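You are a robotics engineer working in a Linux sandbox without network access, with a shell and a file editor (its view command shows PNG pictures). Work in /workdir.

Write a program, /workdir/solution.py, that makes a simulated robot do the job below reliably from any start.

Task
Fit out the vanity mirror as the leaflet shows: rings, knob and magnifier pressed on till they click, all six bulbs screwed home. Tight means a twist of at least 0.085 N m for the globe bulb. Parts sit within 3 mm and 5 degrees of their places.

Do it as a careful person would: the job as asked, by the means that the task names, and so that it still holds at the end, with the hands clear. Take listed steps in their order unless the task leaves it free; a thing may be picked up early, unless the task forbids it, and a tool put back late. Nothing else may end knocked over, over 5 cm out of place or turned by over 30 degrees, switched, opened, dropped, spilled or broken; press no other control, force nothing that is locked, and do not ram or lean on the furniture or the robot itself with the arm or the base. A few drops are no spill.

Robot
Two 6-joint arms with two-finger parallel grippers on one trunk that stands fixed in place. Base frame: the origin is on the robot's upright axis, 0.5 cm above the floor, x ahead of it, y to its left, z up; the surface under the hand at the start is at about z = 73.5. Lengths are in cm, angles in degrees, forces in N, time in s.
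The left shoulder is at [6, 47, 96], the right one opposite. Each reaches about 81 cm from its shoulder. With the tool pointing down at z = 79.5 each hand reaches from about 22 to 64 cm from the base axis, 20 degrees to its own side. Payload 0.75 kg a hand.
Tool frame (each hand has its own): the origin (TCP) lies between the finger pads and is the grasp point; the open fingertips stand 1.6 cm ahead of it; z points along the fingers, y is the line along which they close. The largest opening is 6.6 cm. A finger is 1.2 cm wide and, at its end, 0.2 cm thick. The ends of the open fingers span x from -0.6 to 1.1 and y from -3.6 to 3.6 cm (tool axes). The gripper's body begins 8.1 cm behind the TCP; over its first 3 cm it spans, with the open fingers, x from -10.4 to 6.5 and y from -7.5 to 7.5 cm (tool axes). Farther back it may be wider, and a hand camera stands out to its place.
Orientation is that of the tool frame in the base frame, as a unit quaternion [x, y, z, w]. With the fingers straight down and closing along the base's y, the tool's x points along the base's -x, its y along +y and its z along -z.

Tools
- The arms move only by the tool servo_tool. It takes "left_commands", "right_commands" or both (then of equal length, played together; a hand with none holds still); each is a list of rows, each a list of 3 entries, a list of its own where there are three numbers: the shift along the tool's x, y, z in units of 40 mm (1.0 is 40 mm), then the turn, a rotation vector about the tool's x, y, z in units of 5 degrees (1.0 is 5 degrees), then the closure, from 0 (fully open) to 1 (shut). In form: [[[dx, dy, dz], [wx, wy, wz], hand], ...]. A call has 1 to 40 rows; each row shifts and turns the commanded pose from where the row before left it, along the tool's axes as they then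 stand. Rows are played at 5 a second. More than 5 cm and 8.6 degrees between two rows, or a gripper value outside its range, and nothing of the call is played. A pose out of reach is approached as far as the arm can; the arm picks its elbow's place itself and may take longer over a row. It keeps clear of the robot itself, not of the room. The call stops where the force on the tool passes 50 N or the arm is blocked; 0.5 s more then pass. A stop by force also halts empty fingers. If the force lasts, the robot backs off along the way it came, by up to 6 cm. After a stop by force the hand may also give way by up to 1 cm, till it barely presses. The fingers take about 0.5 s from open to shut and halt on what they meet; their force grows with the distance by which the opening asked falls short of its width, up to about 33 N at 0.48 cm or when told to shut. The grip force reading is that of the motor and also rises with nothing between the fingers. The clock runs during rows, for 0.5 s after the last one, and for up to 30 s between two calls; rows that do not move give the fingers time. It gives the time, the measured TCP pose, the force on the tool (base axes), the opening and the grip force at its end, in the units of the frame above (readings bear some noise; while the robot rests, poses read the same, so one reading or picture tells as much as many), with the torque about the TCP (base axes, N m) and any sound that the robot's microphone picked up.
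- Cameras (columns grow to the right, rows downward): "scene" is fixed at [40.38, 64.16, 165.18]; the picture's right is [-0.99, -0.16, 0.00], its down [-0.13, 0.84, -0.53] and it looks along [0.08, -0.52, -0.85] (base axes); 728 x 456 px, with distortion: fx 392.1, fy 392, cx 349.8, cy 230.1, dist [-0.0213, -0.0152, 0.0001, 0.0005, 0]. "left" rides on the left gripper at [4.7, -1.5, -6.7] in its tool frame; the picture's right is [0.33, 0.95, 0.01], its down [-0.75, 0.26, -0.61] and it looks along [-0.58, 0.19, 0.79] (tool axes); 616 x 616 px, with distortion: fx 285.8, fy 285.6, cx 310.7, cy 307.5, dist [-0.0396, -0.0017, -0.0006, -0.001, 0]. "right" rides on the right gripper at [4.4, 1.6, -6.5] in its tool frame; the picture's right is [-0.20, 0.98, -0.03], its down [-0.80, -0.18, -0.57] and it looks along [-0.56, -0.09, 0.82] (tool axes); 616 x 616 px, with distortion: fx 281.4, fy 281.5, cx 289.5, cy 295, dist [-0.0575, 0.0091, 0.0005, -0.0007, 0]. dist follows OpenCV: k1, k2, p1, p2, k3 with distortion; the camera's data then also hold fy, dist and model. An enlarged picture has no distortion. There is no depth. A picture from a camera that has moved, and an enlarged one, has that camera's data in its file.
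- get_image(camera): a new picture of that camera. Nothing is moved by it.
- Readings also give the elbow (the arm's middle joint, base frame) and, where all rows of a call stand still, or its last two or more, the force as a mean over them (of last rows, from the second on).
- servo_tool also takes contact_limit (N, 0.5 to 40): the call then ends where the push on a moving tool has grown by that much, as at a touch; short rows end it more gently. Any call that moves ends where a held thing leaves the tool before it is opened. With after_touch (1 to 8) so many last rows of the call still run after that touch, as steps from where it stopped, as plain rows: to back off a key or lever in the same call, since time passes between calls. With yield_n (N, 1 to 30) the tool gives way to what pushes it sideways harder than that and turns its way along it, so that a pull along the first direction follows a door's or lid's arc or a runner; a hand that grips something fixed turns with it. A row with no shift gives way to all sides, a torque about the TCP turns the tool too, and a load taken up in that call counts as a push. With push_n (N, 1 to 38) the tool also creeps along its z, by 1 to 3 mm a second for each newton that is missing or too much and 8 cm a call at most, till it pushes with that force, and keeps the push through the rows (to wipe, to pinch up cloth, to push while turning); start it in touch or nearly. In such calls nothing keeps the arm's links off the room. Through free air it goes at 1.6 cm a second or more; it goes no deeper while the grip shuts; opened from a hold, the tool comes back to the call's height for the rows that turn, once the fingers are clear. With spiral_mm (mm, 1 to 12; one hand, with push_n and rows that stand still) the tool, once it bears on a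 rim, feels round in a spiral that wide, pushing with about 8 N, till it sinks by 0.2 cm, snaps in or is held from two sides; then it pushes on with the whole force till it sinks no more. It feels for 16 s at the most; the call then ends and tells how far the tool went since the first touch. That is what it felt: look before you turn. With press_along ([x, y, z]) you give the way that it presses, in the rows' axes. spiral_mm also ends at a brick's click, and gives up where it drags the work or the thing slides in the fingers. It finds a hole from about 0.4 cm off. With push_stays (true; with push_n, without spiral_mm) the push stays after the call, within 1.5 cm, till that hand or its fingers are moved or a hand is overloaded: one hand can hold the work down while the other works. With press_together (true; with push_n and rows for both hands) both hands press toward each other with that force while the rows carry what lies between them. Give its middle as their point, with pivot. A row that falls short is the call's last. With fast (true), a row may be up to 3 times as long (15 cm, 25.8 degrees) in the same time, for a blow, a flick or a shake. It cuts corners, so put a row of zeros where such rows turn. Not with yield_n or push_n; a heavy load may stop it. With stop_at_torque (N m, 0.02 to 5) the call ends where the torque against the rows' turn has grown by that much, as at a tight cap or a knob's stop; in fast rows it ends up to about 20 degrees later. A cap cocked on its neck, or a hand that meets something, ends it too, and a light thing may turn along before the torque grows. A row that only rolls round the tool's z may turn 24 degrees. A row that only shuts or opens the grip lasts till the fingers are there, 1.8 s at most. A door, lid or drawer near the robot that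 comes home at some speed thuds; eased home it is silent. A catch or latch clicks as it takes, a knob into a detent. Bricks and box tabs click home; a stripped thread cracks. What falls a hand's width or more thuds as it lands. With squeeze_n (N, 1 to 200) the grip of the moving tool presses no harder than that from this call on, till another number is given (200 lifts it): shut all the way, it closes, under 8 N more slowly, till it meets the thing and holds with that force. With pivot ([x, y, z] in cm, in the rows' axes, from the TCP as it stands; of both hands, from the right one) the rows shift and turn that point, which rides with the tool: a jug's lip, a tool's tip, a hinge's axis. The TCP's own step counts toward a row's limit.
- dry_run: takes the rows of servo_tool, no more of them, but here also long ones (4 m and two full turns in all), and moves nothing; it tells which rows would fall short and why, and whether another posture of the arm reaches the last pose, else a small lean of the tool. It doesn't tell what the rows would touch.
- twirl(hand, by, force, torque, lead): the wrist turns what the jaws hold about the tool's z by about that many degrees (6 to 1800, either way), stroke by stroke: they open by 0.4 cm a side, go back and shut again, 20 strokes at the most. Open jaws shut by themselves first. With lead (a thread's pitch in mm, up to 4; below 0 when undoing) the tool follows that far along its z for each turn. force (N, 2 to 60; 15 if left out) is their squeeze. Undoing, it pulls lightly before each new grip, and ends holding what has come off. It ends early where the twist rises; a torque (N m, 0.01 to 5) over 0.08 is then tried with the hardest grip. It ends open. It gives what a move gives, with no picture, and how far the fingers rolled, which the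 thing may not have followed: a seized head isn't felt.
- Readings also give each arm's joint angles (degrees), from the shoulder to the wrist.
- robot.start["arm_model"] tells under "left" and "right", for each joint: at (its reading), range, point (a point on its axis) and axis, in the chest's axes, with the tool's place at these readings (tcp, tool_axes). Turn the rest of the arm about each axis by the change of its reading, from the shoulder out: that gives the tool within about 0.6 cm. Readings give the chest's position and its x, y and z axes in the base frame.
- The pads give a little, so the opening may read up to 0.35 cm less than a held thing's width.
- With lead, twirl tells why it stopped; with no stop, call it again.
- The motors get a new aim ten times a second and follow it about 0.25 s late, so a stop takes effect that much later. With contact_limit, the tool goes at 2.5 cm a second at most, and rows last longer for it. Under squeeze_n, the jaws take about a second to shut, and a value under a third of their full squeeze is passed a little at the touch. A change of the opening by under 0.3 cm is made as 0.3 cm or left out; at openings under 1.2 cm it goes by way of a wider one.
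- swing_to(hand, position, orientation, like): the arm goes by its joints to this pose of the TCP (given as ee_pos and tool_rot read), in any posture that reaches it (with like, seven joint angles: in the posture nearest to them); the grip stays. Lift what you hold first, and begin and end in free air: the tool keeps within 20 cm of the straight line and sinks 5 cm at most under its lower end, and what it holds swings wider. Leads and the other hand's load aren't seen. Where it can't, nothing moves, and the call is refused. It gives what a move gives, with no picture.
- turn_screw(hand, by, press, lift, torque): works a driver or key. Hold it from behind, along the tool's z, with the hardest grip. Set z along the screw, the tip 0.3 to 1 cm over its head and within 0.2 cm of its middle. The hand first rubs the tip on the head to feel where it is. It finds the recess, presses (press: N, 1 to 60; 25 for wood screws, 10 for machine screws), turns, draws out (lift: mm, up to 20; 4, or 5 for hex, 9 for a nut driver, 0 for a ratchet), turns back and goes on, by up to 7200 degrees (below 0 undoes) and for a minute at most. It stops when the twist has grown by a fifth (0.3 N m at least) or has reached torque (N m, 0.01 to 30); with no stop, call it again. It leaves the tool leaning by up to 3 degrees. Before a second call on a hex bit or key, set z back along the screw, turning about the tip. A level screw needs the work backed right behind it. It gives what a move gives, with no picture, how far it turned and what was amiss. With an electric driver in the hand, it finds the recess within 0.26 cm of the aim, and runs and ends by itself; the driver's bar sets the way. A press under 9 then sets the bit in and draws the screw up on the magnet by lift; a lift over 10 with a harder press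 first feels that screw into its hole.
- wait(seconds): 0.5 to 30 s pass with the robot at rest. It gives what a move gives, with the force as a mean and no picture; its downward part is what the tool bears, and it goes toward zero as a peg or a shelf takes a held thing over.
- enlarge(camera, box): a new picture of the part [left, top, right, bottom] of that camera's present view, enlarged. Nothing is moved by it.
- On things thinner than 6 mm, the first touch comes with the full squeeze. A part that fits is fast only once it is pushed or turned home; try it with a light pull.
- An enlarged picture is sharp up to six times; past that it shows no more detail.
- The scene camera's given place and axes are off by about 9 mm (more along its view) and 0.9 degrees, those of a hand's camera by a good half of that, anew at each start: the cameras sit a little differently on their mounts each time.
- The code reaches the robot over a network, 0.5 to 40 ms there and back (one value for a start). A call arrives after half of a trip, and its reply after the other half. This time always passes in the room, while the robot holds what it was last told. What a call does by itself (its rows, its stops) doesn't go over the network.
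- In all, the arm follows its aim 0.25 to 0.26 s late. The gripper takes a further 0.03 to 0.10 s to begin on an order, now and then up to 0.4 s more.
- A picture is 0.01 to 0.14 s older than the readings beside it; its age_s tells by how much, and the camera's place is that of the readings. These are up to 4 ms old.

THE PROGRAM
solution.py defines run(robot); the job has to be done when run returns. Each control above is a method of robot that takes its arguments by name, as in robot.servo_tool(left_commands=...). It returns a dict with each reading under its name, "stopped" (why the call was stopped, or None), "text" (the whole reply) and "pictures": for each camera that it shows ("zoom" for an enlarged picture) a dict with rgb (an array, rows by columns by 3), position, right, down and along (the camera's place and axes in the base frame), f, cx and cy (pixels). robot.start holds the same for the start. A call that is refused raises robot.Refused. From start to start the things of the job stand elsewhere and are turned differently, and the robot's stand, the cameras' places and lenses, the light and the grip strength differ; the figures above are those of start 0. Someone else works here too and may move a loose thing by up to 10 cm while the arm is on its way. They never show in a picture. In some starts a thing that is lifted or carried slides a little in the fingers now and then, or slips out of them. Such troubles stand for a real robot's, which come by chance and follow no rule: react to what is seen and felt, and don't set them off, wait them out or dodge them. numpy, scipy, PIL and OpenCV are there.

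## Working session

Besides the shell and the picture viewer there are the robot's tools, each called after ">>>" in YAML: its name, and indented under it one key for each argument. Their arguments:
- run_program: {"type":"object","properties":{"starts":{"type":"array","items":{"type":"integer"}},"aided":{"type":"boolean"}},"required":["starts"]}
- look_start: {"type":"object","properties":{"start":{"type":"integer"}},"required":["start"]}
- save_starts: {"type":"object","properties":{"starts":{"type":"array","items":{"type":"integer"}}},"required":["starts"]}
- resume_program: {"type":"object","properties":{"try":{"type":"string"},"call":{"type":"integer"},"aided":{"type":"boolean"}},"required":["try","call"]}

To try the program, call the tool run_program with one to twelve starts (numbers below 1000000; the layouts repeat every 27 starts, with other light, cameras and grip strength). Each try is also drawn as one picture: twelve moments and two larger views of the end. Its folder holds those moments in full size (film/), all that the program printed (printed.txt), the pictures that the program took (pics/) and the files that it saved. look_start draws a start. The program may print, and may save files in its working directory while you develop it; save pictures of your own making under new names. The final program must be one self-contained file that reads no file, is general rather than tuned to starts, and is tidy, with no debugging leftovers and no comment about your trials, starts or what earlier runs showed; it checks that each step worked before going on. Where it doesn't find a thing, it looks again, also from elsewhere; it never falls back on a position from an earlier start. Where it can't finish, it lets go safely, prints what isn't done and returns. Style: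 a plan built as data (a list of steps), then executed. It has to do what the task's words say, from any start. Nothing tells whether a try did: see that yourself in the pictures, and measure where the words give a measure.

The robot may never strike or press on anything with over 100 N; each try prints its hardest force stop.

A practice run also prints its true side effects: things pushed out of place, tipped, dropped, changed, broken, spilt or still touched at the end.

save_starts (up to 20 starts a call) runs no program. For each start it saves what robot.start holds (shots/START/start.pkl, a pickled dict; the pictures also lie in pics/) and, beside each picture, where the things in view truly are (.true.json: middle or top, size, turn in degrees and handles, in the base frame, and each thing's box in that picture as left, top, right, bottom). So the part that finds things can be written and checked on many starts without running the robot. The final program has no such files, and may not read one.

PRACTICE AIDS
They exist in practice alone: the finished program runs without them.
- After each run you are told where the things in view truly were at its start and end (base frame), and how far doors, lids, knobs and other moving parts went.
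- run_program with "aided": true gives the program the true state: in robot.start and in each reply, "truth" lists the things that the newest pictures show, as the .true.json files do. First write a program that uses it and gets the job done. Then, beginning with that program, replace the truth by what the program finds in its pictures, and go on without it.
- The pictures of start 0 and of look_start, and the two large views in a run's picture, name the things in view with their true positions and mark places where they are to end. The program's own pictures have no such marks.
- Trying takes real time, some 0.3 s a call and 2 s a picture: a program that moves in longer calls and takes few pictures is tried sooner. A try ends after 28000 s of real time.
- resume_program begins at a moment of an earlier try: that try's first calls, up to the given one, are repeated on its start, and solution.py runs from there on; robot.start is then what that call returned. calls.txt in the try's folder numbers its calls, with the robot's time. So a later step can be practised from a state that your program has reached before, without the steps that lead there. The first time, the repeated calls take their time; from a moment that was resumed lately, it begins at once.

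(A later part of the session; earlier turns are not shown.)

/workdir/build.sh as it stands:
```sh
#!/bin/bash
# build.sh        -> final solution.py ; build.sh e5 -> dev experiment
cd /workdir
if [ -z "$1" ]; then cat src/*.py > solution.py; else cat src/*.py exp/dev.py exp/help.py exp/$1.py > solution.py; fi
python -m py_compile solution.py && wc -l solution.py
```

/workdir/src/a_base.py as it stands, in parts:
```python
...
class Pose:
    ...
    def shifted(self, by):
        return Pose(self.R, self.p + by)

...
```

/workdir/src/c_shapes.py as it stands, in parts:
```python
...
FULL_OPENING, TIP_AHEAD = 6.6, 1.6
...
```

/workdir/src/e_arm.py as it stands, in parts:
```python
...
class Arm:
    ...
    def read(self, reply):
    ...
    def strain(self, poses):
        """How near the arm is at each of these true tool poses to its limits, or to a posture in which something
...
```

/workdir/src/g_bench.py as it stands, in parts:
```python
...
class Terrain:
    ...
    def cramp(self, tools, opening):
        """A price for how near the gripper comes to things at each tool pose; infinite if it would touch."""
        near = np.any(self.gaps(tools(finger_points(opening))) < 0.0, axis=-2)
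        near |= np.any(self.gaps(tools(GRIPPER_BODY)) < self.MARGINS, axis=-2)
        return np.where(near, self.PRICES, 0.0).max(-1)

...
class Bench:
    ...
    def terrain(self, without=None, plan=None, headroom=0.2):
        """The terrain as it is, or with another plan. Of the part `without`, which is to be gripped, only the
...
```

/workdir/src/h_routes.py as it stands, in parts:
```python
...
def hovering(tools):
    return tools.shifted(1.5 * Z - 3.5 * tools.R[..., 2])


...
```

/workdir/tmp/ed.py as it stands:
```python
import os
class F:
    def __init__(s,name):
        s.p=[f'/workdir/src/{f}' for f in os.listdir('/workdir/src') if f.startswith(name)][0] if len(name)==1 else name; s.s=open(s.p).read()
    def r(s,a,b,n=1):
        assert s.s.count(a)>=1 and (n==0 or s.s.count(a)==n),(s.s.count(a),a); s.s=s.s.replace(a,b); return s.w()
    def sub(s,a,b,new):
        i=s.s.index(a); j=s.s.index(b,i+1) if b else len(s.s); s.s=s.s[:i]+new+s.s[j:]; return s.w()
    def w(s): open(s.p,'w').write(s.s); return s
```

```bash
cd /workdir; cat > tmp/x.py <<'E'
exec(open('/workdir/tmp/ed.py').read())
F('h').r('''    for more in (lambda poses: 0.3 * arm.strain(poses.shifted(6.0 * Z)), lambda poses: terrain.cramp(poses, opening),
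                 lambda poses: 0.5 * terrain.cramp(hovering(poses), FULL_OPENING)):''','''    for more in (lambda poses: 0.3 * arm.strain(poses.shifted(6.0 * Z)), lambda poses: terrain.cramp(poses, opening),
                 lambda poses: 0.5 * terrain.cramp(hovering(poses), FULL_OPENING),
                 lambda poses: 0.05 * arm.strain(hovering(poses))):''')
E
python tmp/x.py; ls -d runs/0{27,28,32,35,37,38,46}_* | wc -l; cat runs/0{27,28,32,35,37,38,46}_*/printed.txt | grep Setback | cut -c1-60 | sort | uniq -c | sort -rn | head -30; grep -l "has left\|left the tool" runs/0{27,28,32,35,37,38,46}_*/printed.txt; cat tmp/p1.py | cut -c1-250; cat tmp/map.py | cut -c1-250 | head -30
```

```text
78
     17 Setback: no ring lies where it can be taken
     13 Setback: the ring is no longer where it was
     11 Setback: no bulb lies where it can be taken
     10 Setback: the ring sits badly in the fingers
      9 Setback: the magnifier is no longer where it was
      9 Setback: the fingers missed the ring
      8 Setback: the ring did not click
      8 Setback: the knob is no longer where it was
      8 Setback: the bulb sits badly in the fingers
      7 Setback: the ring does not go on
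      7 Setback: the bulb is no longer where it was
      6 Setback: the bulb is not in its socket
      4 Setback: the fingers missed the bulb
      3 Setback: there is no room to lay the ring down
      3 Setback: the mirror is not where it was
      2 Setback: the left arm was stopped: stopped in row 6 (left ha
      2 Setback: the left arm was stopped: stopped in row 5 (left ha
      2 Setback: the left arm cannot reach that far
      2 Setback: the bulb does not go on
      2 Setback: no knob lies where it can be taken
      1 Setback: the ring sits askew
      1 Setback: the right arm was stopped: stopped in row 5 (right 
      1 Setback: the right arm was stopped: stopped in row 30 (right
      1 Setback: the right arm was stopped: stopped in row 3 (right 
      1 Setback: the magnifier sits badly in the fingers
      1 Setback: the fingers missed the magnifier
      1 Setback: the bulb does not get tight
      1 Setback: no magnifier lies where it can be taken
      1 Setback: no bulb could be brought to its place
      1 Setback: a hand is still full
runs/027_start238/printed.txt
runs/035_start273/printed.txt
runs/037_start314/printed.txt
runs/038_start324/printed.txt
runs/038_start346/printed.txt
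exec(open('tmp/off.py').read())
src=open('tmp/r1.py').read(); exec(src[src.index('def truth'):src.index('if __name__')])
MOUNT={'left':Pose(np.array([[.33,.95,.01],[-.75,.26,-.61],[-.58,.19,.79]]).T,np.array([4.7,-1.5,-6.7])),'right':Pose(np.array([[-.2,.98,-.03],[-.8,-.18,-.57],[-.56,-.09,.82]]).T,np.array([4.4,1.6,-6.5]))}
def fake(n):
    T=truth(n); m=[t for t in T if t['name']=='vanity mirror']
    if not m: return None
    B=Bench.__new__(Bench); B.calibration=Calibration(); B.arms=[]
    for h in SIDE:
        a=Arm.__new__(Arm); a.hand=h; a.shunned=[]; a.calibration=B.calibration; a.mount=MOUNT[h]; B.arms.append(a)
    B.calibration.place_mirror(upright(np.add(m[0]['centre'],[0,0,.5]),m[0]['yaw']),[1,1,1,1])
    B.loose=[]; B.leaflet=None; B.plan=[]
    for t in T:
        if t['name'] in NAMES:
            P=truepose(t)
            if NAMES[t['name']] is BULB and t['tilt']<5: P=upright(P.p)
            B.loose.append(Part(NAMES[t['name']],P))
    r=[t for t in T if t['name']=='bulb rack'][0]; B.rack=upright([*r['centre'][:2],B.table],r['yaw'])
    B.on_table=np.zeros(CHART_SIZE,np.uint8); paint(B.on_table,np.transpose(combinations((27,80),(-52,55))),1)
    return B
def steps(B):
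    hand=min(SIDE,key=lambda h:sum(radius(h,p.pose.p) for p in B.loose if p.kind is BULB))
    S=sorted(SOCKETS,key=lambda s:-radius(hand,B.mirror(s)))
    return [Step(KNOB,THIN_PEG),Step(MAGNIFIER,THICK_PEG)]+[Step(k,s) for k in (RING,BULB) for s in S]
def simulate(B):
    B.plan=steps(B); out=[]
    for s in B.plan:
        txt=s.kind.name[0].upper()
        try:
            for k in range(6):
                r=Router(B,s); m=r.best_move()
                L=lean_of(m.part.pose@m.hold)
                if m.relay is None:
                    c=r.seating(m.arm,m.hold[None])[0]; txt+=f"{m.arm.hand[0]}{L:.0f}/{lean_of(r.seats[c.argmin()]@m.hold):.0f}:{m.cost:.0f}"
                    B.loose.remove(m.part); s.placed=s.done=True; break
                txt+=f"{m.arm.hand[0]}{L:.0f}{'g' if m.relay.p[2]>B.table+2.3 else 't'}:{m.cost:.0f}>"; m.part.pose=m.relay
        except Trouble as e: txt+='!!'+str(e)[:12]
        out.append(txt)
    return ' '.join(out)
if __name__=='__main__':
  for n in map(int,sys.argv[1:]) if sys.argv[1:] else range(27):
    B=fake(n)
    if B: t0=time.time(); s=simulate(B); print(n,len([1 for p in B.loose]),round(time.time()-t0),s,flush=True)
NOSHOW=1
exec(open('/workdir/tmp/an.py').read())
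def topmap(B,extra=()):
    T=B.terrain(); h=T.layers[...,0]-B.table; im=cv2.applyColorMap(np.uint8(np.clip(np.sqrt(np.maximum(h,0))*55,0,255)),cv2.COLORMAP_JET)
    e=cv2.resize(cv2.morphologyEx(B.on_table,cv2.MORPH_GRADIENT,np.ones((2,2))),None,fx=2,fy=2)>0; im[e]=255
    for P,c in extra:
        for u in cells_of(P,.25).reshape(-1,2): cv2.circle(im,(int(u[1]),int(u[0])),0,c,-1)
    return im[::-1,::-1][40:,40:-40].copy()
def state_at(G,n): return G.bench(next(x['state'] for x in G.L[::-1] if x.get('state') and x['n']<=n))
```

```bash
cd /workdir; (timeout 560 python tmp/p1.py 3 8 15 21 22 26 > tmp/o1.txt 2>&1 &  timeout 560 python tmp/p1.py 0 2 4 5 6 9 10 12 13 14 17 18 19 23 24 25 > tmp/o2.txt 2>&1; wait); cat tmp/o1.txt | cut -c1-230; grep -c . tmp/o2.txt; grep '!!' tmp/o2.txt; ./build.sh empty
```

```text
3 0 16 Kr0/0:1 Mr0/0:0 Rr0/0:1 Rr0/0:1 Rr0/0:1 Rr45/45:6 Rr30/30:3 Rr15/15:2 Bl48g:30>r30/53:5 Bl44g:32>r30/53:5 Bl30/51:6 Bl30/50:6 Bl10t:11>l38/40:3 Bl36t:17>l38/40:3
8 0 10 Kl0/0:1 Ml38/38:11 Rr20/20:2 Rr10/10:1 Rr0/0:1 Rr15g:7>l0/0:1 Rr15g:7>l0/0:1 Rr30g:8>l0/0:1 Bl38/42:5 Bl30/42:5 Bl30/50:6 Bl20g:10>l30/49:3 Bl10t:11>l38/40:4 Bl10t:16>l38/40:4
15 0 20 Kr15/15:2 Mr30/30:3 Rr10/10:1 Rr20/20:3 Rr38/38:5 Rr0/0:1 Rr0/0:1 Rr0/0:1 Bl10g:10>r38/40:4 Bl10g:12>r38/40:5 Bl30/52:8 Bl0t:10>l38/40:3 Bl10t:10>l38/40:4 Bl24t:16>l38/40:4
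21 0 12 Kr0/0:1 Mr0/0:0 Rr30/30:2 Rr38/38:4 Rr10g:11>l38/38:4 Rr0/0:1 Rr10/10:1 Rr20/20:2 Bl10g:10>r38/42:4 Bl20/58:11 Bl30/42:4 Bl36/39:7 Bl10t:10>l38/42:4 Bl20t:10>l38/42:4
22 0 8 Kr15/15:2 Mr30/30:3 Rr10/10:1 Rr15/15:2 Rr0/0:1 Rr38/38:5 Rr10/10:1 Rr30/30:4 Br40t:29>r38/40:4 Bl38/42:5 Bl30/50:7 Bl10t:11>l38/40:4 Bl20t:11>l38/42:4 Bl38t:14>l38/40:4
26 0 10 Kr10/10:1 Mr0/0:0 Rr0/0:1 Rr0/0:1 Rr0/0:1 Rr30/30:4 Rr20/20:3 Rr10/10:1 Br30/43:8 Bl38/44:5 Bl38/44:6 Bl20/60:9 Bl10t:10>l30/48:4 Bl20t:12>l38/40:4
16
2 0 10 Kr0/0:1 M!!no magnifier Rr10/10:1 Rr0/0:1 Rr0/0:1 Rr10g:7>l0/0:1 Rr10g:7>l0/0:1 Rr38/38:6 Bl24g:19>r38/42:4 Bl30/50:6 Bl30/51:6 Bl20/55:7 Bl30/50:10 Bl10t:11>l38/42:4
2163 solution.py
```

>>> run_program:
  starts: [363,364,365,366,367,368,369,370,371,372,373,374]
  aided: true

```text
start 363: the program ran to its end; ended at 1859 s after 1089 calls; force stops 0; side effects: none; picture: runs/047_start363/film.png
truly, at the start (base frame, cm): vanity mirror middle [43.3, -9.2, 76.7], turned -80.0 degrees; trim ring middle [35.1, -40.6, 75.3], turned 120.0 degrees; trim ring middle [50.5, -35.4, 75.3], turned -115.0 degrees; trim ring middle [40.3, -35.6, 75.3], turned 3.0 degrees; trim ring middle [59.5, -28.0, 75.3], turned 178.0 degrees; trim ring middle [69.0, -41.3, 75.3], turned 169.0 degrees; trim ring middle [56.9, -37.1, 75.3], turned 14.0 degrees; globe bulb middle [28.2, 11.6, 76.2], turned -177.0 degrees; globe bulb middle [45.3, 11.4, 76.2], turned 70.0 degrees; globe bulb middle [30.2, 33.1, 76.1], turned 16.0 degrees; globe bulb middle [60.4, 27.3, 76.1], turned 109.0 degrees; globe bulb middle [25.4, 19.0, 76.1], turned 157.0 degrees; globe bulb middle [59.5, 13.3, 76.1], turned -91.0 degrees; dimmer knob middle [34.0, -31.1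, 75.5], turned 101.0 degrees; magnifying mirror middle [59.0, -50.0, 75.4], turned -15.0 degrees; bulb rack middle [39.3, 18.9, 75.7], turned -84.0 degrees
truly, at the end (base frame, cm): vanity mirror middle [44.0, -9.7, 76.7], turned -87.0 degrees; trim ring middle [52.3, 2.4, 77.9], turned -7.0 degrees; trim ring middle [36.6, -21.7, 77.9], turned -152.0 degrees; trim ring middle [53.6, -20.8, 77.9], turned -158.0 degrees; trim ring middle [43.8, 1.9, 77.9], turned -98.0 degrees; trim ring middle [35.3, 1.4, 77.9], turned -73.0 degrees; trim ring middle [45.1, -21.3, 77.9], turned -54.0 degrees; globe bulb middle [35.3, 1.4, 80.5], turned 88.0 degrees; globe bulb middle [43.8, 1.9, 80.5], turned -19.0 degrees; globe bulb middle [36.6, -21.7, 80.5], turned -155.0 degrees; globe bulb middle [45.1, -21.3, 80.5], turned -158.0 degrees; globe bulb middle [52.3, 2.4, 80.5], turned 9.0 degrees; globe bulb middle [53.6, -20.8, 80.5], turned -141.0 degrees; magnifying mirror middle [33.8, -6.8, 78.0], turned 98.0 degrees; bulb rack middle [39.3, 19.0, 75.7], turned -84.0 degrees; folded pink t-shirt middle [33.9, 80.2, 77.6], turned -82.0 degrees
Setback: the magnifier is no longer where it was
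The mirror is fitted out.
calls 1089 pics 184 t 1859 cpu 94

start 364: the program ran to its end; ended at 1735 s after 1010 calls; force stops 0; side effects: none; picture: runs/047_start364/film.png
truly, at the start (base frame, cm): vanity mirror middle [46.0, -2.2, 76.8], turned -95.0 degrees; trim ring middle [34.4, -21.0, 75.4], turned -147.0 degrees; trim ring middle [33.7, -28.8, 75.4], turned 178.0 degrees; trim ring middle [58.8, -24.1, 75.4], turned 128.0 degrees; trim ring middle [62.5, -32.5, 75.4], turned 144.0 degrees; trim ring middle [26.9, -34.3, 75.4], turned -32.0 degrees; trim ring middle [47.5, -41.0, 75.4], turned -110.0 degrees; globe bulb middle [33.4, 26.9, 76.3], turned 22.0 degrees; globe bulb middle [45.3, 48.3, 76.3], turned 52.0 degrees; globe bulb middle [70.6, 26.1, 76.3], turned -169.0 degrees; globe bulb middle [41.1, 39.9, 76.3], turned -123.0 degrees; globe bulb middle [52.6, 18.5, 76.3], turned -122.0 degrees; globe bulb middle [65.9, 17.4, 76.3], turned -9.0 degrees; dimmer knob middle [47.7, -24.6, 75.6], turned 167.0 degrees; magnifying mirror middle [26.9, -24.7, 75.5], turned -14.0 degrees; bulb rack middle [48.7, 28.0, 75.8], turned -97.0 degrees
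truly, at the end (base frame, cm): vanity mirror middle [46.3, -2.6, 76.8], turned -100.0 degrees; trim ring middle [36.5, -12.7, 78.0], turned -136.0 degrees; trim ring middle [57.1, 7.3, 78.0], turned 129.0 degrees; trim ring middle [40.3, 10.2, 78.0], turned 152.0 degrees; trim ring middle [44.9, -14.1, 78.0], turned 78.0 degrees; trim ring middle [48.7, 8.7, 78.0], turned -126.0 degrees; trim ring middle [53.2, -15.6, 78.0], turned -98.0 degrees; globe bulb middle [57.1, 7.3, 80.6], turned -5.0 degrees; globe bulb middle [44.9, -14.1, 80.6], turned 92.0 degrees; globe bulb middle [36.5, -12.7, 80.6], turned 86.0 degrees; globe bulb middle [53.2, -15.6, 80.6], turned -156.0 degrees; globe bulb middle [40.3, 10.2, 80.6], turned -17.0 degrees; globe bulb middle [48.7, 8.7, 80.6], turned -15.0 degrees; dimmer knob middle [35.8, -4.9, 78.2], turned 132.0 degrees; magnifying mirror middle [37.0, 2.5, 78.1], turned 162.0 degrees; bulb rack middle [48.7, 28.0, 75.8], turned -97.0 degrees
Setback: the left arm cannot reach that far
The mirror is fitted out.
calls 1010 pics 180 t 1734 cpu 70

start 365: the program ran to its end; ended at 1770 s after 1045 calls; force stops 0; side effects: none; picture: runs/047_start365/film.png
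truly, at the start (base frame, cm): vanity mirror middle [46.1, 2.0, 76.7], turned -93.0 degrees; trim ring middle [31.8, -27.8, 75.2], turned -63.0 degrees; trim ring middle [50.9, -38.6, 75.2], turned -4.0 degrees; trim ring middle [44.3, -40.1, 75.2], turned 27.0 degrees; trim ring middle [42.0, -21.9, 75.2], turned 15.0 degrees; trim ring middle [64.7, -13.6, 75.2], turned -56.0 degrees; trim ring middle [54.0, -28.2, 75.2], turned 166.0 degrees; globe bulb middle [37.4, 39.0, 76.2], turned -95.0 degrees; globe bulb middle [29.3, 27.7, 76.2], turned -98.0 degrees; globe bulb middle [46.7, 42.1, 76.2], turned -106.0 degrees; globe bulb middle [47.2, 22.0, 76.2], turned -104.0 degrees; globe bulb middle [60.1, 44.3, 76.2], turned -23.0 degrees; globe bulb middle [62.2, 22.5, 76.2], turned -99.0 degrees; dimmer knob middle [54.0, -20.4, 75.5], turned -101.0 degrees; magnifying mirror middle [68.6, -20.8, 75.3], turned -94.0 degrees; bulb rack middle [44.9, 30.8, 75.6], turned -90.0 degrees
truly, at the end (base frame, cm): vanity mirror middle [45.7, 2.2, 76.7], turned -97.0 degrees; trim ring middle [44.9, -9.3, 77.9], turned -36.0 degrees; trim ring middle [47.6, 13.7, 77.9], turned 7.0 degrees; trim ring middle [36.4, -8.3, 77.9], turned 112.0 degrees; trim ring middle [56.1, 12.7, 77.9], turned 67.0 degrees; trim ring middle [39.2, 14.7, 77.9], turned -44.0 degrees; trim ring middle [53.3, -10.4, 77.9], turned -171.0 degrees; globe bulb middle [39.2, 14.7, 80.5], turned -19.0 degrees; globe bulb middle [47.6, 13.7, 80.5], turned -16.0 degrees; globe bulb middle [56.1, 12.7, 80.5], turned -52.0 degrees; globe bulb middle [53.3, -10.4, 80.5], turned -169.0 degrees; globe bulb middle [44.9, -9.3, 80.5], turned 71.0 degrees; globe bulb middle [36.4, -8.3, 80.5], turned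 89.0 degrees; dimmer knob middle [35.3, -0.5, 78.1], turned -62.0 degrees; magnifying mirror middle [36.2, 6.9, 78.0], turned -52.0 degrees; bulb rack middle [45.0, 30.8, 75.6], turned -91.0 degrees
Setback: the magnifier is no longer where it was
The mirror is fitted out.
calls 1045 pics 176 t 1770 cpu 72

start 366: the program ran to its end; ended at 2057 s after 1159 calls; force stops 0; side effects: none; picture: runs/047_start366/film.png
truly, at the start (base frame, cm): vanity mirror middle [47.4, -6.7, 75.4], turned 176.0 degrees; trim ring middle [39.9, -32.4, 74.0], turned -167.0 degrees; trim ring middle [45.8, -28.8, 74.0], turned -120.0 degrees; trim ring middle [62.5, -29.6, 74.0], turned -7.0 degrees; trim ring middle [38.1, -38.0, 74.0], turned -120.0 degrees; trim ring middle [54.0, -27.6, 74.0], turned -108.0 degrees; trim ring middle [54.7, -35.3, 74.0], turned 46.0 degrees; globe bulb middle [39.0, 12.5, 74.9], turned -104.0 degrees; globe bulb middle [51.3, 13.8, 74.8], turned -133.0 degrees; globe bulb middle [29.4, 20.7, 74.9], turned -144.0 degrees; globe bulb middle [39.3, 20.3, 75.4], turned 64.0 degrees; globe bulb middle [44.1, 41.4, 74.9], turned -137.0 degrees; globe bulb middle [66.1, 34.3, 74.9], turned 130.0 degrees; dimmer knob middle [30.2, -29.4, 74.2], turned 162.0 degrees; magnifying mirror middle [46.1, -38.8, 74.1], turned -13.0 degrees; bulb rack middle [47.3, 27.5, 74.4], turned -93.0 degrees
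truly, at the end (base frame, cm): vanity mirror middle [47.0, -6.8, 75.4], turned 176.0 degrees; trim ring middle [35.4, -6.4, 76.6], turned 176.0 degrees; trim ring middle [34.7, -14.9, 76.6], turned 165.0 degrees; trim ring middle [58.5, -8.2, 76.6], turned 32.0 degrees; trim ring middle [36.0, 2.0, 76.6], turned 104.0 degrees; trim ring middle [57.9, -16.7, 76.6], turned 60.0 degrees; trim ring middle [59.2, 0.2, 76.6], turned -45.0 degrees; globe bulb middle [34.7, -14.9, 79.2], turned 58.0 degrees; globe bulb middle [57.9, -16.7, 79.2], turned 180.0 degrees; globe bulb middle [58.5, -8.2, 79.2], turned 125.0 degrees; globe bulb middle [36.0, 2.0, 79.2], turned 90.0 degrees; globe bulb middle [59.2, 0.2, 79.2], turned 30.0 degrees; globe bulb middle [35.4, -6.4, 79.2], turned 60.0 degrees; dimmer knob middle [43.8, 3.4, 76.8], turned 41.0 degrees; magnifying mirror middle [51.3, 2.9, 76.7], turned -177.0 degrees; bulb rack middle [47.3, 27.6, 74.4], turned -94.0 degrees
The mirror is fitted out.
calls 1159 pics 162 t 2057 cpu 69

start 367: the program ran to its end; ended at 1580 s after 917 calls; force stops 0; side effects: none; picture: runs/047_start367/film.png
truly, at the start (base frame, cm): 
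truly, at the end (base frame, cm): 
The mirror is fitted out.
calls 917 pics 151 t 1580 cpu 60

start 368: the program ran to its end; ended at 2070 s after 1204 calls; force stops 0; side effects: none; picture: runs/047_start368/film.png
truly, at the start (base frame, cm): vanity mirror middle [47.7, -2.1, 75.4], turned -99.0 degrees; trim ring middle [29.3, -3.1, 74.0], turned -13.0 degrees; trim ring middle [36.3, -43.9, 74.0], turned -89.0 degrees; trim ring middle [62.7, -31.1, 74.0], turned 89.0 degrees; trim ring middle [31.0, -28.8, 74.0], turned 5.0 degrees; trim ring middle [38.8, -32.2, 74.0], turned 146.0 degrees; trim ring middle [53.1, -27.6, 74.0], turned 26.0 degrees; globe bulb middle [37.3, 33.1, 74.9], turned 131.0 degrees; globe bulb middle [34.0, 22.5, 74.8], turned -43.0 degrees; globe bulb middle [67.0, 27.5, 74.9], turned -101.0 degrees; globe bulb middle [64.8, 19.5, 74.9], turned -123.0 degrees; globe bulb middle [50.8, 16.8, 74.9], turned 75.0 degrees; globe bulb middle [59.6, 38.0, 74.8], turned -97.0 degrees; dimmer knob middle [63.1, -14.8, 74.2], turned -45.0 degrees; magnifying mirror middle [45.5, -34.8, 74.1], turned 1.0 degrees; bulb rack middle [48.4, 25.4, 74.4], turned -93.0 degrees
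truly, at the end (base frame, cm): 
Setback: the left arm cannot reach that far
Setback: the left arm cannot reach that far
The mirror is fitted out.
calls 1204 pics 221 t 2070 cpu 80

start 369: the program ran to its end; ended at 1743 s after 957 calls; force stops 0; side effects: none; picture: runs/047_start369/film.png
truly, at the start (base frame, cm): vanity mirror middle [41.8, 4.3, 75.7], turned -84.0 degrees; trim ring middle [66.3, -28.7, 74.3], turned -66.0 degrees; trim ring middle [39.4, -24.2, 74.3], turned -4.0 degrees; trim ring middle [50.3, -21.2, 74.3], turned 139.0 degrees; trim ring middle [50.7, -30.3, 74.3], turned -146.0 degrees; trim ring middle [46.4, -35.0, 74.3], turned -82.0 degrees; trim ring middle [60.3, -10.0, 74.3], turned -2.0 degrees; globe bulb middle [62.5, 35.5, 75.2], turned 86.0 degrees; globe bulb middle [25.8, 22.8, 75.2], turned 81.0 degrees; globe bulb middle [60.1, 18.6, 75.2], turned -104.0 degrees; globe bulb middle [28.2, 31.7, 75.2], turned -84.0 degrees; globe bulb middle [37.5, 48.6, 75.2], turned -56.0 degrees; globe bulb middle [54.8, 27.6, 75.2], turned -138.0 degrees; dimmer knob middle [64.8, -18.4, 74.5], turned -14.0 degrees; magnifying mirror middle [35.5, -31.8, 74.4], turned 164.0 degrees; bulb rack middle [41.9, 30.6, 74.7], turned -85.0 degrees
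truly, at the end (base frame, cm): vanity mirror middle [41.5, 4.1, 75.7], turned -85.0 degrees; trim ring middle [41.0, 15.7, 76.9], turned -98.0 degrees; trim ring middle [43.0, -7.4, 76.9], turned -19.0 degrees; trim ring middle [51.5, -6.7, 76.9], turned -176.0 degrees; trim ring middle [34.5, -8.2, 76.9], turned 48.0 degrees; trim ring middle [49.5, 16.4, 76.9], turned 82.0 degrees; trim ring middle [32.5, 14.9, 76.9], turned 59.0 degrees; globe bulb middle [34.5, -8.2, 79.5], turned -164.0 degrees; globe bulb middle [49.5, 16.4, 79.5], turned -41.0 degrees; globe bulb middle [43.0, -7.4, 79.5], turned 0.0 degrees; globe bulb middle [41.0, 15.7, 79.5], turned -14.0 degrees; globe bulb middle [51.5, -6.7, 79.5], turned 90.0 degrees; globe bulb middle [32.5, 14.9, 79.5], turned -14.0 degrees; dimmer knob middle [31.9, -0.8, 77.1], turned 74.0 degrees; magnifying mirror middle [31.2, 6.7, 77.0], turned -17.0 degrees; bulb rack middle [41.9, 30.6, 74.7], turned -85.0 degrees
The mirror is fitted out.
calls 957 pics 149 t 1743 cpu 62

start 370: the program ran to its end; ended at 1810 s after 1030 calls; force stops 0; side effects: none; picture: runs/047_start370/film.png
truly, at the start (base frame, cm): vanity mirror middle [47.6, 1.3, 76.6], turned -95.0 degrees; trim ring middle [40.3, -26.7, 75.2], turned 39.0 degrees; trim ring middle [50.6, -34.1, 75.2], turned -4.0 degrees; trim ring middle [53.1, -18.4, 75.2], turned -68.0 degrees; trim ring middle [35.1, -20.4, 75.2], turned 36.0 degrees; trim ring middle [41.3, -16.9, 75.2], turned -161.0 degrees; trim ring middle [57.6, -36.5, 75.2], turned 97.0 degrees; globe bulb middle [35.5, 23.3, 76.1], turned -158.0 degrees; globe bulb middle [36.0, 45.1, 76.0], turned -150.0 degrees; globe bulb middle [66.4, 12.3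, 76.0], turned 175.0 degrees; globe bulb middle [62.6, 33.0, 76.1], turned 48.0 degrees; globe bulb middle [56.2, 42.0, 76.1], turned -91.0 degrees; globe bulb middle [65.8, 22.2, 76.1], turned -112.0 degrees; dimmer knob middle [70.7, -28.5, 75.4], turned -82.0 degrees; magnifying mirror middle [38.7, -39.2, 75.3], turned -58.0 degrees
truly, at the end (base frame, cm): vanity mirror middle [47.0, 1.3, 76.6], turned -96.0 degrees; trim ring middle [48.6, 12.8, 77.8], turned -68.0 degrees; trim ring middle [46.4, -10.3, 77.8], turned 85.0 degrees; trim ring middle [37.9, -9.5, 77.8], turned -24.0 degrees; trim ring middle [57.1, 11.9, 77.8], turned -40.0 degrees; trim ring middle [40.2, 13.6, 77.8], turned 168.0 degrees; trim ring middle [54.8, -11.1, 77.8], turned 156.0 degrees; globe bulb middle [57.1, 11.9, 80.4], turned 16.0 degrees; globe bulb middle [46.4, -10.3, 80.4], turned 30.0 degrees; globe bulb middle [54.8, -11.1, 80.4], turned 129.0 degrees; globe bulb middle [40.2, 13.6, 80.4], turned -16.0 degrees; globe bulb middle [48.6, 12.8, 80.4], turned -14.0 degrees; globe bulb middle [37.9, -9.5, 80.4], turned 89.0 degrees; dimmer knob middle [36.7, -1.7, 78.0], turned -7.0 degrees; magnifying mirror middle [37.4, 5.7, 77.9], turned 165.0 degrees; bulb rack middle [49.0, 30.8, 75.6], turned -93.0 degrees
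The mirror is fitted out.
calls 1030 pics 172 t 1810 cpu 61

start 371: the program ran to its end; ended at 1731 s after 964 calls; force stops 0; side effects: none; picture: runs/047_start371/film.png
truly, at the start (base frame, cm): vanity mirror middle [42.3, -2.4, 77.0], turned -101.0 degrees; trim ring middle [35.9, -21.7, 75.6], turned -115.0 degrees; trim ring middle [39.1, -35.3, 75.6], turned 174.0 degrees; trim ring middle [39.1, -42.0, 75.6], turned -74.0 degrees; trim ring middle [55.6, -40.4, 75.6], turned -112.0 degrees; trim ring middle [48.5, -26.8, 75.6], turned 161.0 degrees; trim ring middle [37.6, -28.5, 75.6], turned 14.0 degrees; globe bulb middle [65.3, 12.2, 76.6], turned -153.0 degrees; globe bulb middle [62.3, 34.3, 76.5], turned -1.0 degrees; globe bulb middle [32.6, 35.7, 76.6], turned 152.0 degrees; globe bulb middle [32.6, 22.9, 76.6], turned -14.0 degrees; globe bulb middle [64.9, 22.7, 76.5], turned -6.0 degrees; globe bulb middle [41.6, 48.8, 76.6], turned 26.0 degrees; dimmer knob middle [43.0, -25.9, 75.8], turned 73.0 degrees; magnifying mirror middle [32.9, -37.2, 75.7], turned 97.0 degrees; bulb rack middle [47.1, 25.7, 76.0], turned -94.0 degrees
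truly, at the end (base frame, cm): vanity mirror middle [40.6, -3.8, 77.0], turned -102.0 degrees; trim ring middle [35.2, 9.2, 78.2], turned -109.0 degrees; trim ring middle [51.8, 5.7, 78.2], turned 60.0 degrees; trim ring middle [30.4, -13.5, 78.2], turned 165.0 degrees; trim ring middle [47.1, -17.0, 78.2], turned 158.0 degrees; trim ring middle [38.7, -15.3, 78.2], turned 26.0 degrees; trim ring middle [43.5, 7.4, 78.2], turned -93.0 degrees; globe bulb middle [51.8, 5.7, 80.8], turned -1.0 degrees; globe bulb middle [43.5, 7.4, 80.8], turned -49.0 degrees; globe bulb middle [47.1, -17.0, 80.8], turned -137.0 degrees; globe bulb middle [30.4, -13.5, 80.8], turned -31.0 degrees; globe bulb middle [35.2, 9.2, 80.8], turned -17.0 degrees; globe bulb middle [38.7, -15.3, 80.8], turned -20.0 degrees; dimmer knob middle [30.0, -5.7, 78.4], turned 103.0 degrees; magnifying mirror middle [31.6, 1.6, 78.3], turned 51.0 degrees; bulb rack middle [47.1, 25.7, 76.0], turned -94.0 degrees
The mirror is fitted out.
calls 964 pics 157 t 1731 cpu 60

start 372: the program ran to its end; ended at 1057 s after 736 calls; force stops 2, the hardest at 50 N; side effects: van ring3 on the floor; picture: runs/047_start372/film.png
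truly, at the start (base frame, cm): vanity mirror middle [50.9, -2.1, 75.8], turned -8.0 degrees; trim ring middle [30.8, -22.7, 74.4], turned 22.0 degrees; trim ring middle [45.2, -36.7, 74.4], turned 76.0 degrees; trim ring middle [61.4, -27.3, 74.4], turned 29.0 degrees; trim ring middle [51.5, -42.6, 74.4], turned 95.0 degrees; trim ring middle [67.7, -35.6, 74.4], turned -56.0 degrees; trim ring middle [34.8, -39.8, 74.4], turned 6.0 degrees; globe bulb middle [63.0, 31.7, 75.4], turned 69.0 degrees; globe bulb middle [35.6, 32.9, 75.4], turned -23.0 degrees; globe bulb middle [64.5, 20.3, 75.4], turned 53.0 degrees; globe bulb middle [58.9, 16.8, 75.4], turned -85.0 degrees; globe bulb middle [56.7, 40.2, 75.3], turned -87.0 degrees; globe bulb middle [31.8, 20.4, 75.3], turned 92.0 degrees; dimmer knob middle [40.1, -27.8, 74.6], turned -58.0 degrees; magnifying mirror middle [55.3, -26.7, 74.5], turned 105.0 degrees; bulb rack middle [49.0, 25.8, 74.8], turned -96.0 degrees
truly, at the end (base frame, cm): vanity mirror middle [42.7, -11.4, 75.8], turned 34.0 degrees; trim ring middle [52.0, -4.6, 77.0], turned -69.0 degrees; trim ring middle [37.5, -24.5, 77.0], turned -156.0 degrees; trim ring middle [56.7, -11.6, 77.0], turned 71.0 degrees; trim ring middle [32.7, -17.5, 77.0], turned -30.0 degrees; trim ring middle [50.1, -4.5, 77.9], turned -130.0 degrees; globe bulb middle [63.0, 31.7, 75.4], turned 69.0 degrees; globe bulb middle [35.6, 32.9, 75.4], turned -23.0 degrees; globe bulb middle [37.6, 23.2, 75.4], turned -97.0 degrees; globe bulb middle [56.7, 40.2, 75.3], turned -87.0 degrees; globe bulb middle [31.6, 20.6, 75.3], turned 92.0 degrees; dimmer knob middle [51.5, -17.5, 77.2], turned 89.0 degrees; magnifying mirror middle [45.3, -21.7, 77.1],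 turned -179.0 degrees; bulb rack middle [48.0, 30.6, 74.8], turned -91.0 degrees
pose is now the measured one
Setback: a hand is still full
Setback: the left arm was stopped: stopped in row 5 (left hand): the arm was blocked; the commanded pose is now the measured one
Setback: a hand is still full
Setback: the left arm was stopped: stopped in row 5 (left hand): the arm was blocked; the commanded pose is now the measured one
Setback: a hand is still full
Setback: the left arm was stopped: stopped in row 5 (left hand): the arm was blocked; the commanded pose is now the measured one
Setback: a hand is still full
Setback: the left arm was stopped: stopped in row 5 (left hand): the arm was blocked; the commanded pose is now the measured one
Setback: a hand is still full
Setback: the left arm was stopped: stopped in row 5 (left hand): the arm was blocked; the commanded pose is now the measured one
Setback: a hand is still full
Setback: the left arm was stopped: stopped in row 5 (left hand): the arm was blocked; the commanded pose is now the measured one
Setback: a hand is still full
Setback: the left arm was stopped: stopped in row 5 (left hand): the arm was blocked; the commanded pose is now the measured one
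Setback: a hand is still full
Setback: the left arm was stopped: stopped in row 5 (left hand): the arm was blocked; the commanded pose is now the measured one
Setback: a hand is still full
Setback: the left arm was stopped: stopped in row 5 (left hand): the arm was blocked; the commanded pose is now the measured one
Setback: a hand is still full
Setback: the left arm was stopped: stopped in row 5 (left hand): the arm was blocked; the commanded pose is now the measured one
Setback: a hand is still full
Setback: the left arm was stopped: stopped in row 5 (left hand): the arm was blocked; the commanded pose is now the measured one
Setback: a hand is still full
Setback: the left arm was stopped: stopped in row 5 (left hand): the arm was blocked; the commanded pose is now the measured one
Setback: a hand is still full
Setback: the left arm was stopped: stopped in row 5 (left hand): the arm was blocked; the commanded pose is now the measured one
Setback: a hand is still full
Setback: the left arm was stopped: stopped in row 5 (left hand): the arm was blocked; the commanded pose is now the measured one
Setback: a hand is still full
Setback: the left arm was stopped: stopped in row 5 (left hand): the arm was blocked; the commanded pose is now the measured one
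Not done: ring, bulb, bulb, bulb, bulb, bulb, bulb.
calls 736 pics 211 t 1057 cpu 102

start 373: the program ran to its end; ended at 2081 s after 1192 calls; force stops 0; side effects: none; picture: runs/047_start373/film.png
truly, at the start (base frame, cm): vanity mirror middle [43.3, -4.1, 75.7], turned -179.0 degrees; trim ring middle [48.5, -21.4, 74.3], turned 25.0 degrees; trim ring middle [35.5, -44.3, 74.3], turned -169.0 degrees; trim ring middle [66.1, -16.2, 74.3], turned -170.0 degrees; trim ring middle [58.5, -39.7, 74.3], turned 5.0 degrees; trim ring middle [43.6, -31.4, 74.3], turned -151.0 degrees; trim ring middle [32.1, -32.4, 74.3], turned 69.0 degrees; globe bulb middle [63.9, 34.3, 75.1], turned 40.0 degrees; globe bulb middle [64.2, 23.1, 75.2], turned 24.0 degrees; globe bulb middle [50.4, 36.4, 75.2], turned -62.0 degrees; globe bulb middle [36.8, 35.5, 75.2], turned 130.0 degrees; globe bulb middle [64.2, -5.6, 75.2], turned -162.0 degrees; globe bulb middle [63.3, 10.2, 75.2], turned 73.0 degrees; dimmer knob middle [39.5, -24.8, 74.5], turned 47.0 degrees; magnifying mirror middle [54.9, -29.5, 74.4], turned -165.0 degrees; bulb rack middle [46.0, 24.2, 74.7], turned -89.0 degrees
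truly, at the end (base frame, cm): vanity mirror middle [43.0, -4.2, 75.7], turned 179.0 degrees; trim ring middle [31.2, -13.0, 76.9], turned -67.0 degrees; trim ring middle [54.8, 3.5, 76.9], turned 14.0 degrees; trim ring middle [31.6, 4.0, 76.9], turned 129.0 degrees; trim ring middle [54.4, -13.5, 76.9], turned 49.0 degrees; trim ring middle [54.6, -5.0, 76.9], turned 67.0 degrees; trim ring middle [31.4, -4.5, 76.9], turned -113.0 degrees; globe bulb middle [54.8, 3.5, 79.5], turned 15.0 degrees; globe bulb middle [31.4, -4.5, 79.5], turned 91.0 degrees; globe bulb middle [31.2, -13.0, 79.5], turned -1.0 degrees; globe bulb middle [54.6, -5.0, 79.5], turned 44.0 degrees; globe bulb middle [54.4, -13.5, 79.5], turned -167.0 degrees; globe bulb middle [31.6, 4.0, 79.5], turned -17.0 degrees; dimmer knob middle [39.3, 5.9, 77.1], turned -87.0 degrees; magnifying mirror middle [46.8, 5.7, 77.0], turned 147.0 degrees; bulb rack middle [46.0, 24.2, 74.7], turned -89.0 degrees
Setback: no bulb could be brought to its place
The mirror is fitted out.
calls 1192 pics 188 t 2081 cpu 79

start 374: the program ran to its end; ended at 2279 s after 1228 calls; force stops 0; side effects: none; picture: runs/047_start374/film.png
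truly, at the start (base frame, cm): vanity mirror middle [48.3, 4.7, 75.7], turned -179.0 degrees; trim ring middle [65.6, -25.0, 74.2], turned 138.0 degrees; trim ring middle [50.1, -40.7, 74.2], turned -125.0 degrees; trim ring middle [52.1, -19.8, 74.2], turned 132.0 degrees; trim ring middle [43.5, -22.6, 74.2], turned -7.0 degrees; trim ring middle [71.0, -18.8, 74.2], turned 18.0 degrees; trim ring middle [60.6, -33.0, 74.2], turned 46.0 degrees; globe bulb middle [62.1, 26.0, 75.2], turned 55.0 degrees; globe bulb middle [45.1, 40.2, 75.1], turned 30.0 degrees; globe bulb middle [31.8, 31.6, 75.2], turned -97.0 degrees; globe bulb middle [44.6, 25.8, 77.3], turned 160.0 degrees; globe bulb middle [35.9, 37.9, 75.2], turned 149.0 degrees; globe bulb middle [62.4, 35.4, 75.1], turned 32.0 degrees; dimmer knob middle [46.2, -32.4, 74.4], turned -95.0 degrees; magnifying mirror middle [57.8, -25.4, 74.3], turned -33.0 degrees; bulb rack middle [44.8, 29.2, 74.6], turned -94.0 degrees
truly, at the end (base frame, cm): vanity mirror middle [47.7, 4.4, 75.7], turned 180.0 degrees; trim ring middle [36.1, 4.0, 76.8], turned -147.0 degrees; trim ring middle [59.2, -4.6, 76.8], turned 56.0 degrees; trim ring middle [59.3, 12.4, 76.8], turned -154.0 degrees; trim ring middle [59.3, 3.9, 76.8], turned -35.0 degrees; trim ring middle [36.1, 12.5, 76.8], turned 33.0 degrees; trim ring middle [36.0, -4.5, 76.8], turned -166.0 degrees; globe bulb middle [36.0, -4.5, 79.5], turned 90.0 degrees; globe bulb middle [59.2, -4.6, 79.5], turned 109.0 degrees; globe bulb middle [36.1, 4.0, 79.5], turned 118.0 degrees; globe bulb middle [59.3, 3.9, 79.5], turned -80.0 degrees; globe bulb middle [36.1, 12.5, 79.5], turned -17.0 degrees; globe bulb middle [59.3, 12.4, 79.5], turned 29.0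 degrees; dimmer knob middle [43.7, 14.5, 77.1], turned -111.0 degrees; magnifying mirror middle [51.2, 14.4, 76.9], turned 72.0 degrees; bulb rack middle [44.8, 29.3, 74.6], turned -95.0 degrees
The mirror is fitted out.
calls 1228 pics 166 t 2279 cpu 65
```

```bash
cd /workdir
for s in 372 364 368 373; do python tmp/an.py 047_start$s 0 2000 > tmp/tr_$s.txt; done; grep -n '!\|==\|stopped\|thud\|move' tmp/tr_372.txt | cut -c1-110 | head -62; for s in 364 368; do grep -B3 '!line' tmp/tr_$s.txt | cut -c1-100;  grep -A2 '!line' tmp/tr_$s.txt | cut -c1-60; done
```

```text
15:58 == knob [  4. -10.] t 89
16:58 move 0.7 right [ 40.5  -27.    73.81] lean 0  
29:93 == magnifier [ -3.5 -10. ] t 148
30:93 move 0.0 right [ 55.5  -26.    73.81] lean 0  
31:98 !locate the magnifier is no longer where it was
40:148 == magnifier [ -3.5 -10. ] t 213
41:148 move 0.0 right [ 50.5  -21.5   73.83] lean 0  
55:180 == ring [11.6 -8. ] t 266
56:180 move 2.0 right [ 61.5  -26.5   73.83] lean 20  
76:      216 stopped in row 3 (right hand): it sank and bears again, or is held from two sides; the commanded 
82:231 == ring [11.6  0.5] t 333
83:231 move 4.7 right [ 30.5  -22.5   73.83] lean 38  
96:266 == ring [11.6  9. ] t 384
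97:266 move 10.3 right [ 51.5  -42.    73.83] lean 10 relay [46.97 -2.6  76.41]
102:285 move 4.1 left [47.07 -2.56 76.41] lean 38  
106:      316 None thud, thud
107:      318 None thud
114:347 == ring [11.6  9. ] t 514
115:347 move 10.4 right [ 34.5  -39.5   73.81] lean 15 relay [50.44 -3.1  76.41]
120:364 move 4.1 left [50.41 -2.99 76.41] lean 38  
129:      386 stopped in row 3 (left hand): it sank and bears again, or is held from two sides; the commanded 
132:389 == ring [-11.6  -8. ] t 587
133:389 move 0.7 right [ 45.   -36.    73.81] lean 0  
152:435 == ring [-11.6   0.5] t 649
153:435 move 1.4 right [ 67.5  -35.    73.81] lean 20  
172:478 == ring [-11.6   9. ] t 705
173:478 !best_move no ring lies where it can be taken
182:527 == ring [-11.6   9. ] t 763
183:527 !best_move no ring lies where it can be taken
190:573 == ring [-11.6   9. ] t 821
191:573 !best_move no ring lies where it can be taken
199:619 == ring [-11.6   9. ] t 883
200:619 !best_move no ring lies where it can be taken
209:665 == ring [-11.6   9. ] t 943
210:665 move 4.3 left [61.5   7.5  76.42] lean 30  
212:670 move 9.4 left [63.47  5.63 76.46] lean 38  
216:      682 stopped in row 3 (left hand): the force on the tool passed its limit at 50 N (the readings are f
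217:682 !travel the left arm was stopped: stopped in row 3 (left h
220:      683 stopped in row 5 (left hand): the force on the tool passed its limit at 50 N (the readings are f
221:683 !travel the left arm was stopped: stopped in row 5 (left h
222:683 !lay_down the left arm was stopped: stopped in row 5 (left h
223:683 !recover the left arm was stopped: stopped in row 5 (left h
224:683 == ring [-11.6   9. ] t 975
227:      684 stopped in row 4 (left hand): the arm was blocked; the commanded pose is now the measured one No
228:684 !travel the left arm was stopped: stopped in row 4 (left h
229:684 !lay_down the left arm was stopped: stopped in row 4 (left h
230:684 !recover the left arm was stopped: stopped in row 4 (left h
231:684 == ring [-11.6   9. ] t 976
234:      685 stopped in row 4 (left hand): the arm was blocked; the commanded pose is now the measured one No
235:685 !travel the left arm was stopped: stopped in row 4 (left h
236:685 !lay_down the left arm was stopped: stopped in row 4 (left h
237:685 !recover the left arm was stopped: stopped in row 4 (left h
238:685 == bulb [11.6 -8. ] t 978
241:      686 stopped in row 4 (left hand): the arm was blocked; the commanded pose is now the measured one No
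242:686 !travel the left arm was stopped: stopped in row 4 (left h
243:686 !lay_down the left arm was stopped: stopped in row 4 (left h
244:686 !recover the left arm was stopped: stopped in row 4 (left h
245:686 == bulb [11.6 -8. ] t 979
248:      687 stopped in row 4 (left hand): the arm was blocked; the commanded pose is now the measured one No
249:687 !travel the left arm was stopped: stopped in row 4 (left h
250:687 !lay_down the left arm was stopped: stopped in row 4 (left h
251:687 !recover the left arm was stopped: stopped in row 4 (left h
      693 stopped in row 15 (left hand): the held thing left the tool; the commanded pose is now the
702  mirror True 0.96 156 [ 0.69 -0.32 -0.   -2.63]
702   bulb_height 4.951 0.92
715 !line the left arm cannot reach that far
715 !line the left arm cannot reach that far
715 !screw the left arm cannot reach that far
715   recover
      853 stopped in row 9 (left hand): the held thing left the tool; the commanded pose is now the 
861  mirror True 0.97 131 [-0.01 -0.01  0.    0.04]
861   bulb_height 5.25 0.78
886 !line the left arm cannot reach that far
886 !line the left arm cannot reach that far
886 !screw the left arm cannot reach that far
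886   recover
```

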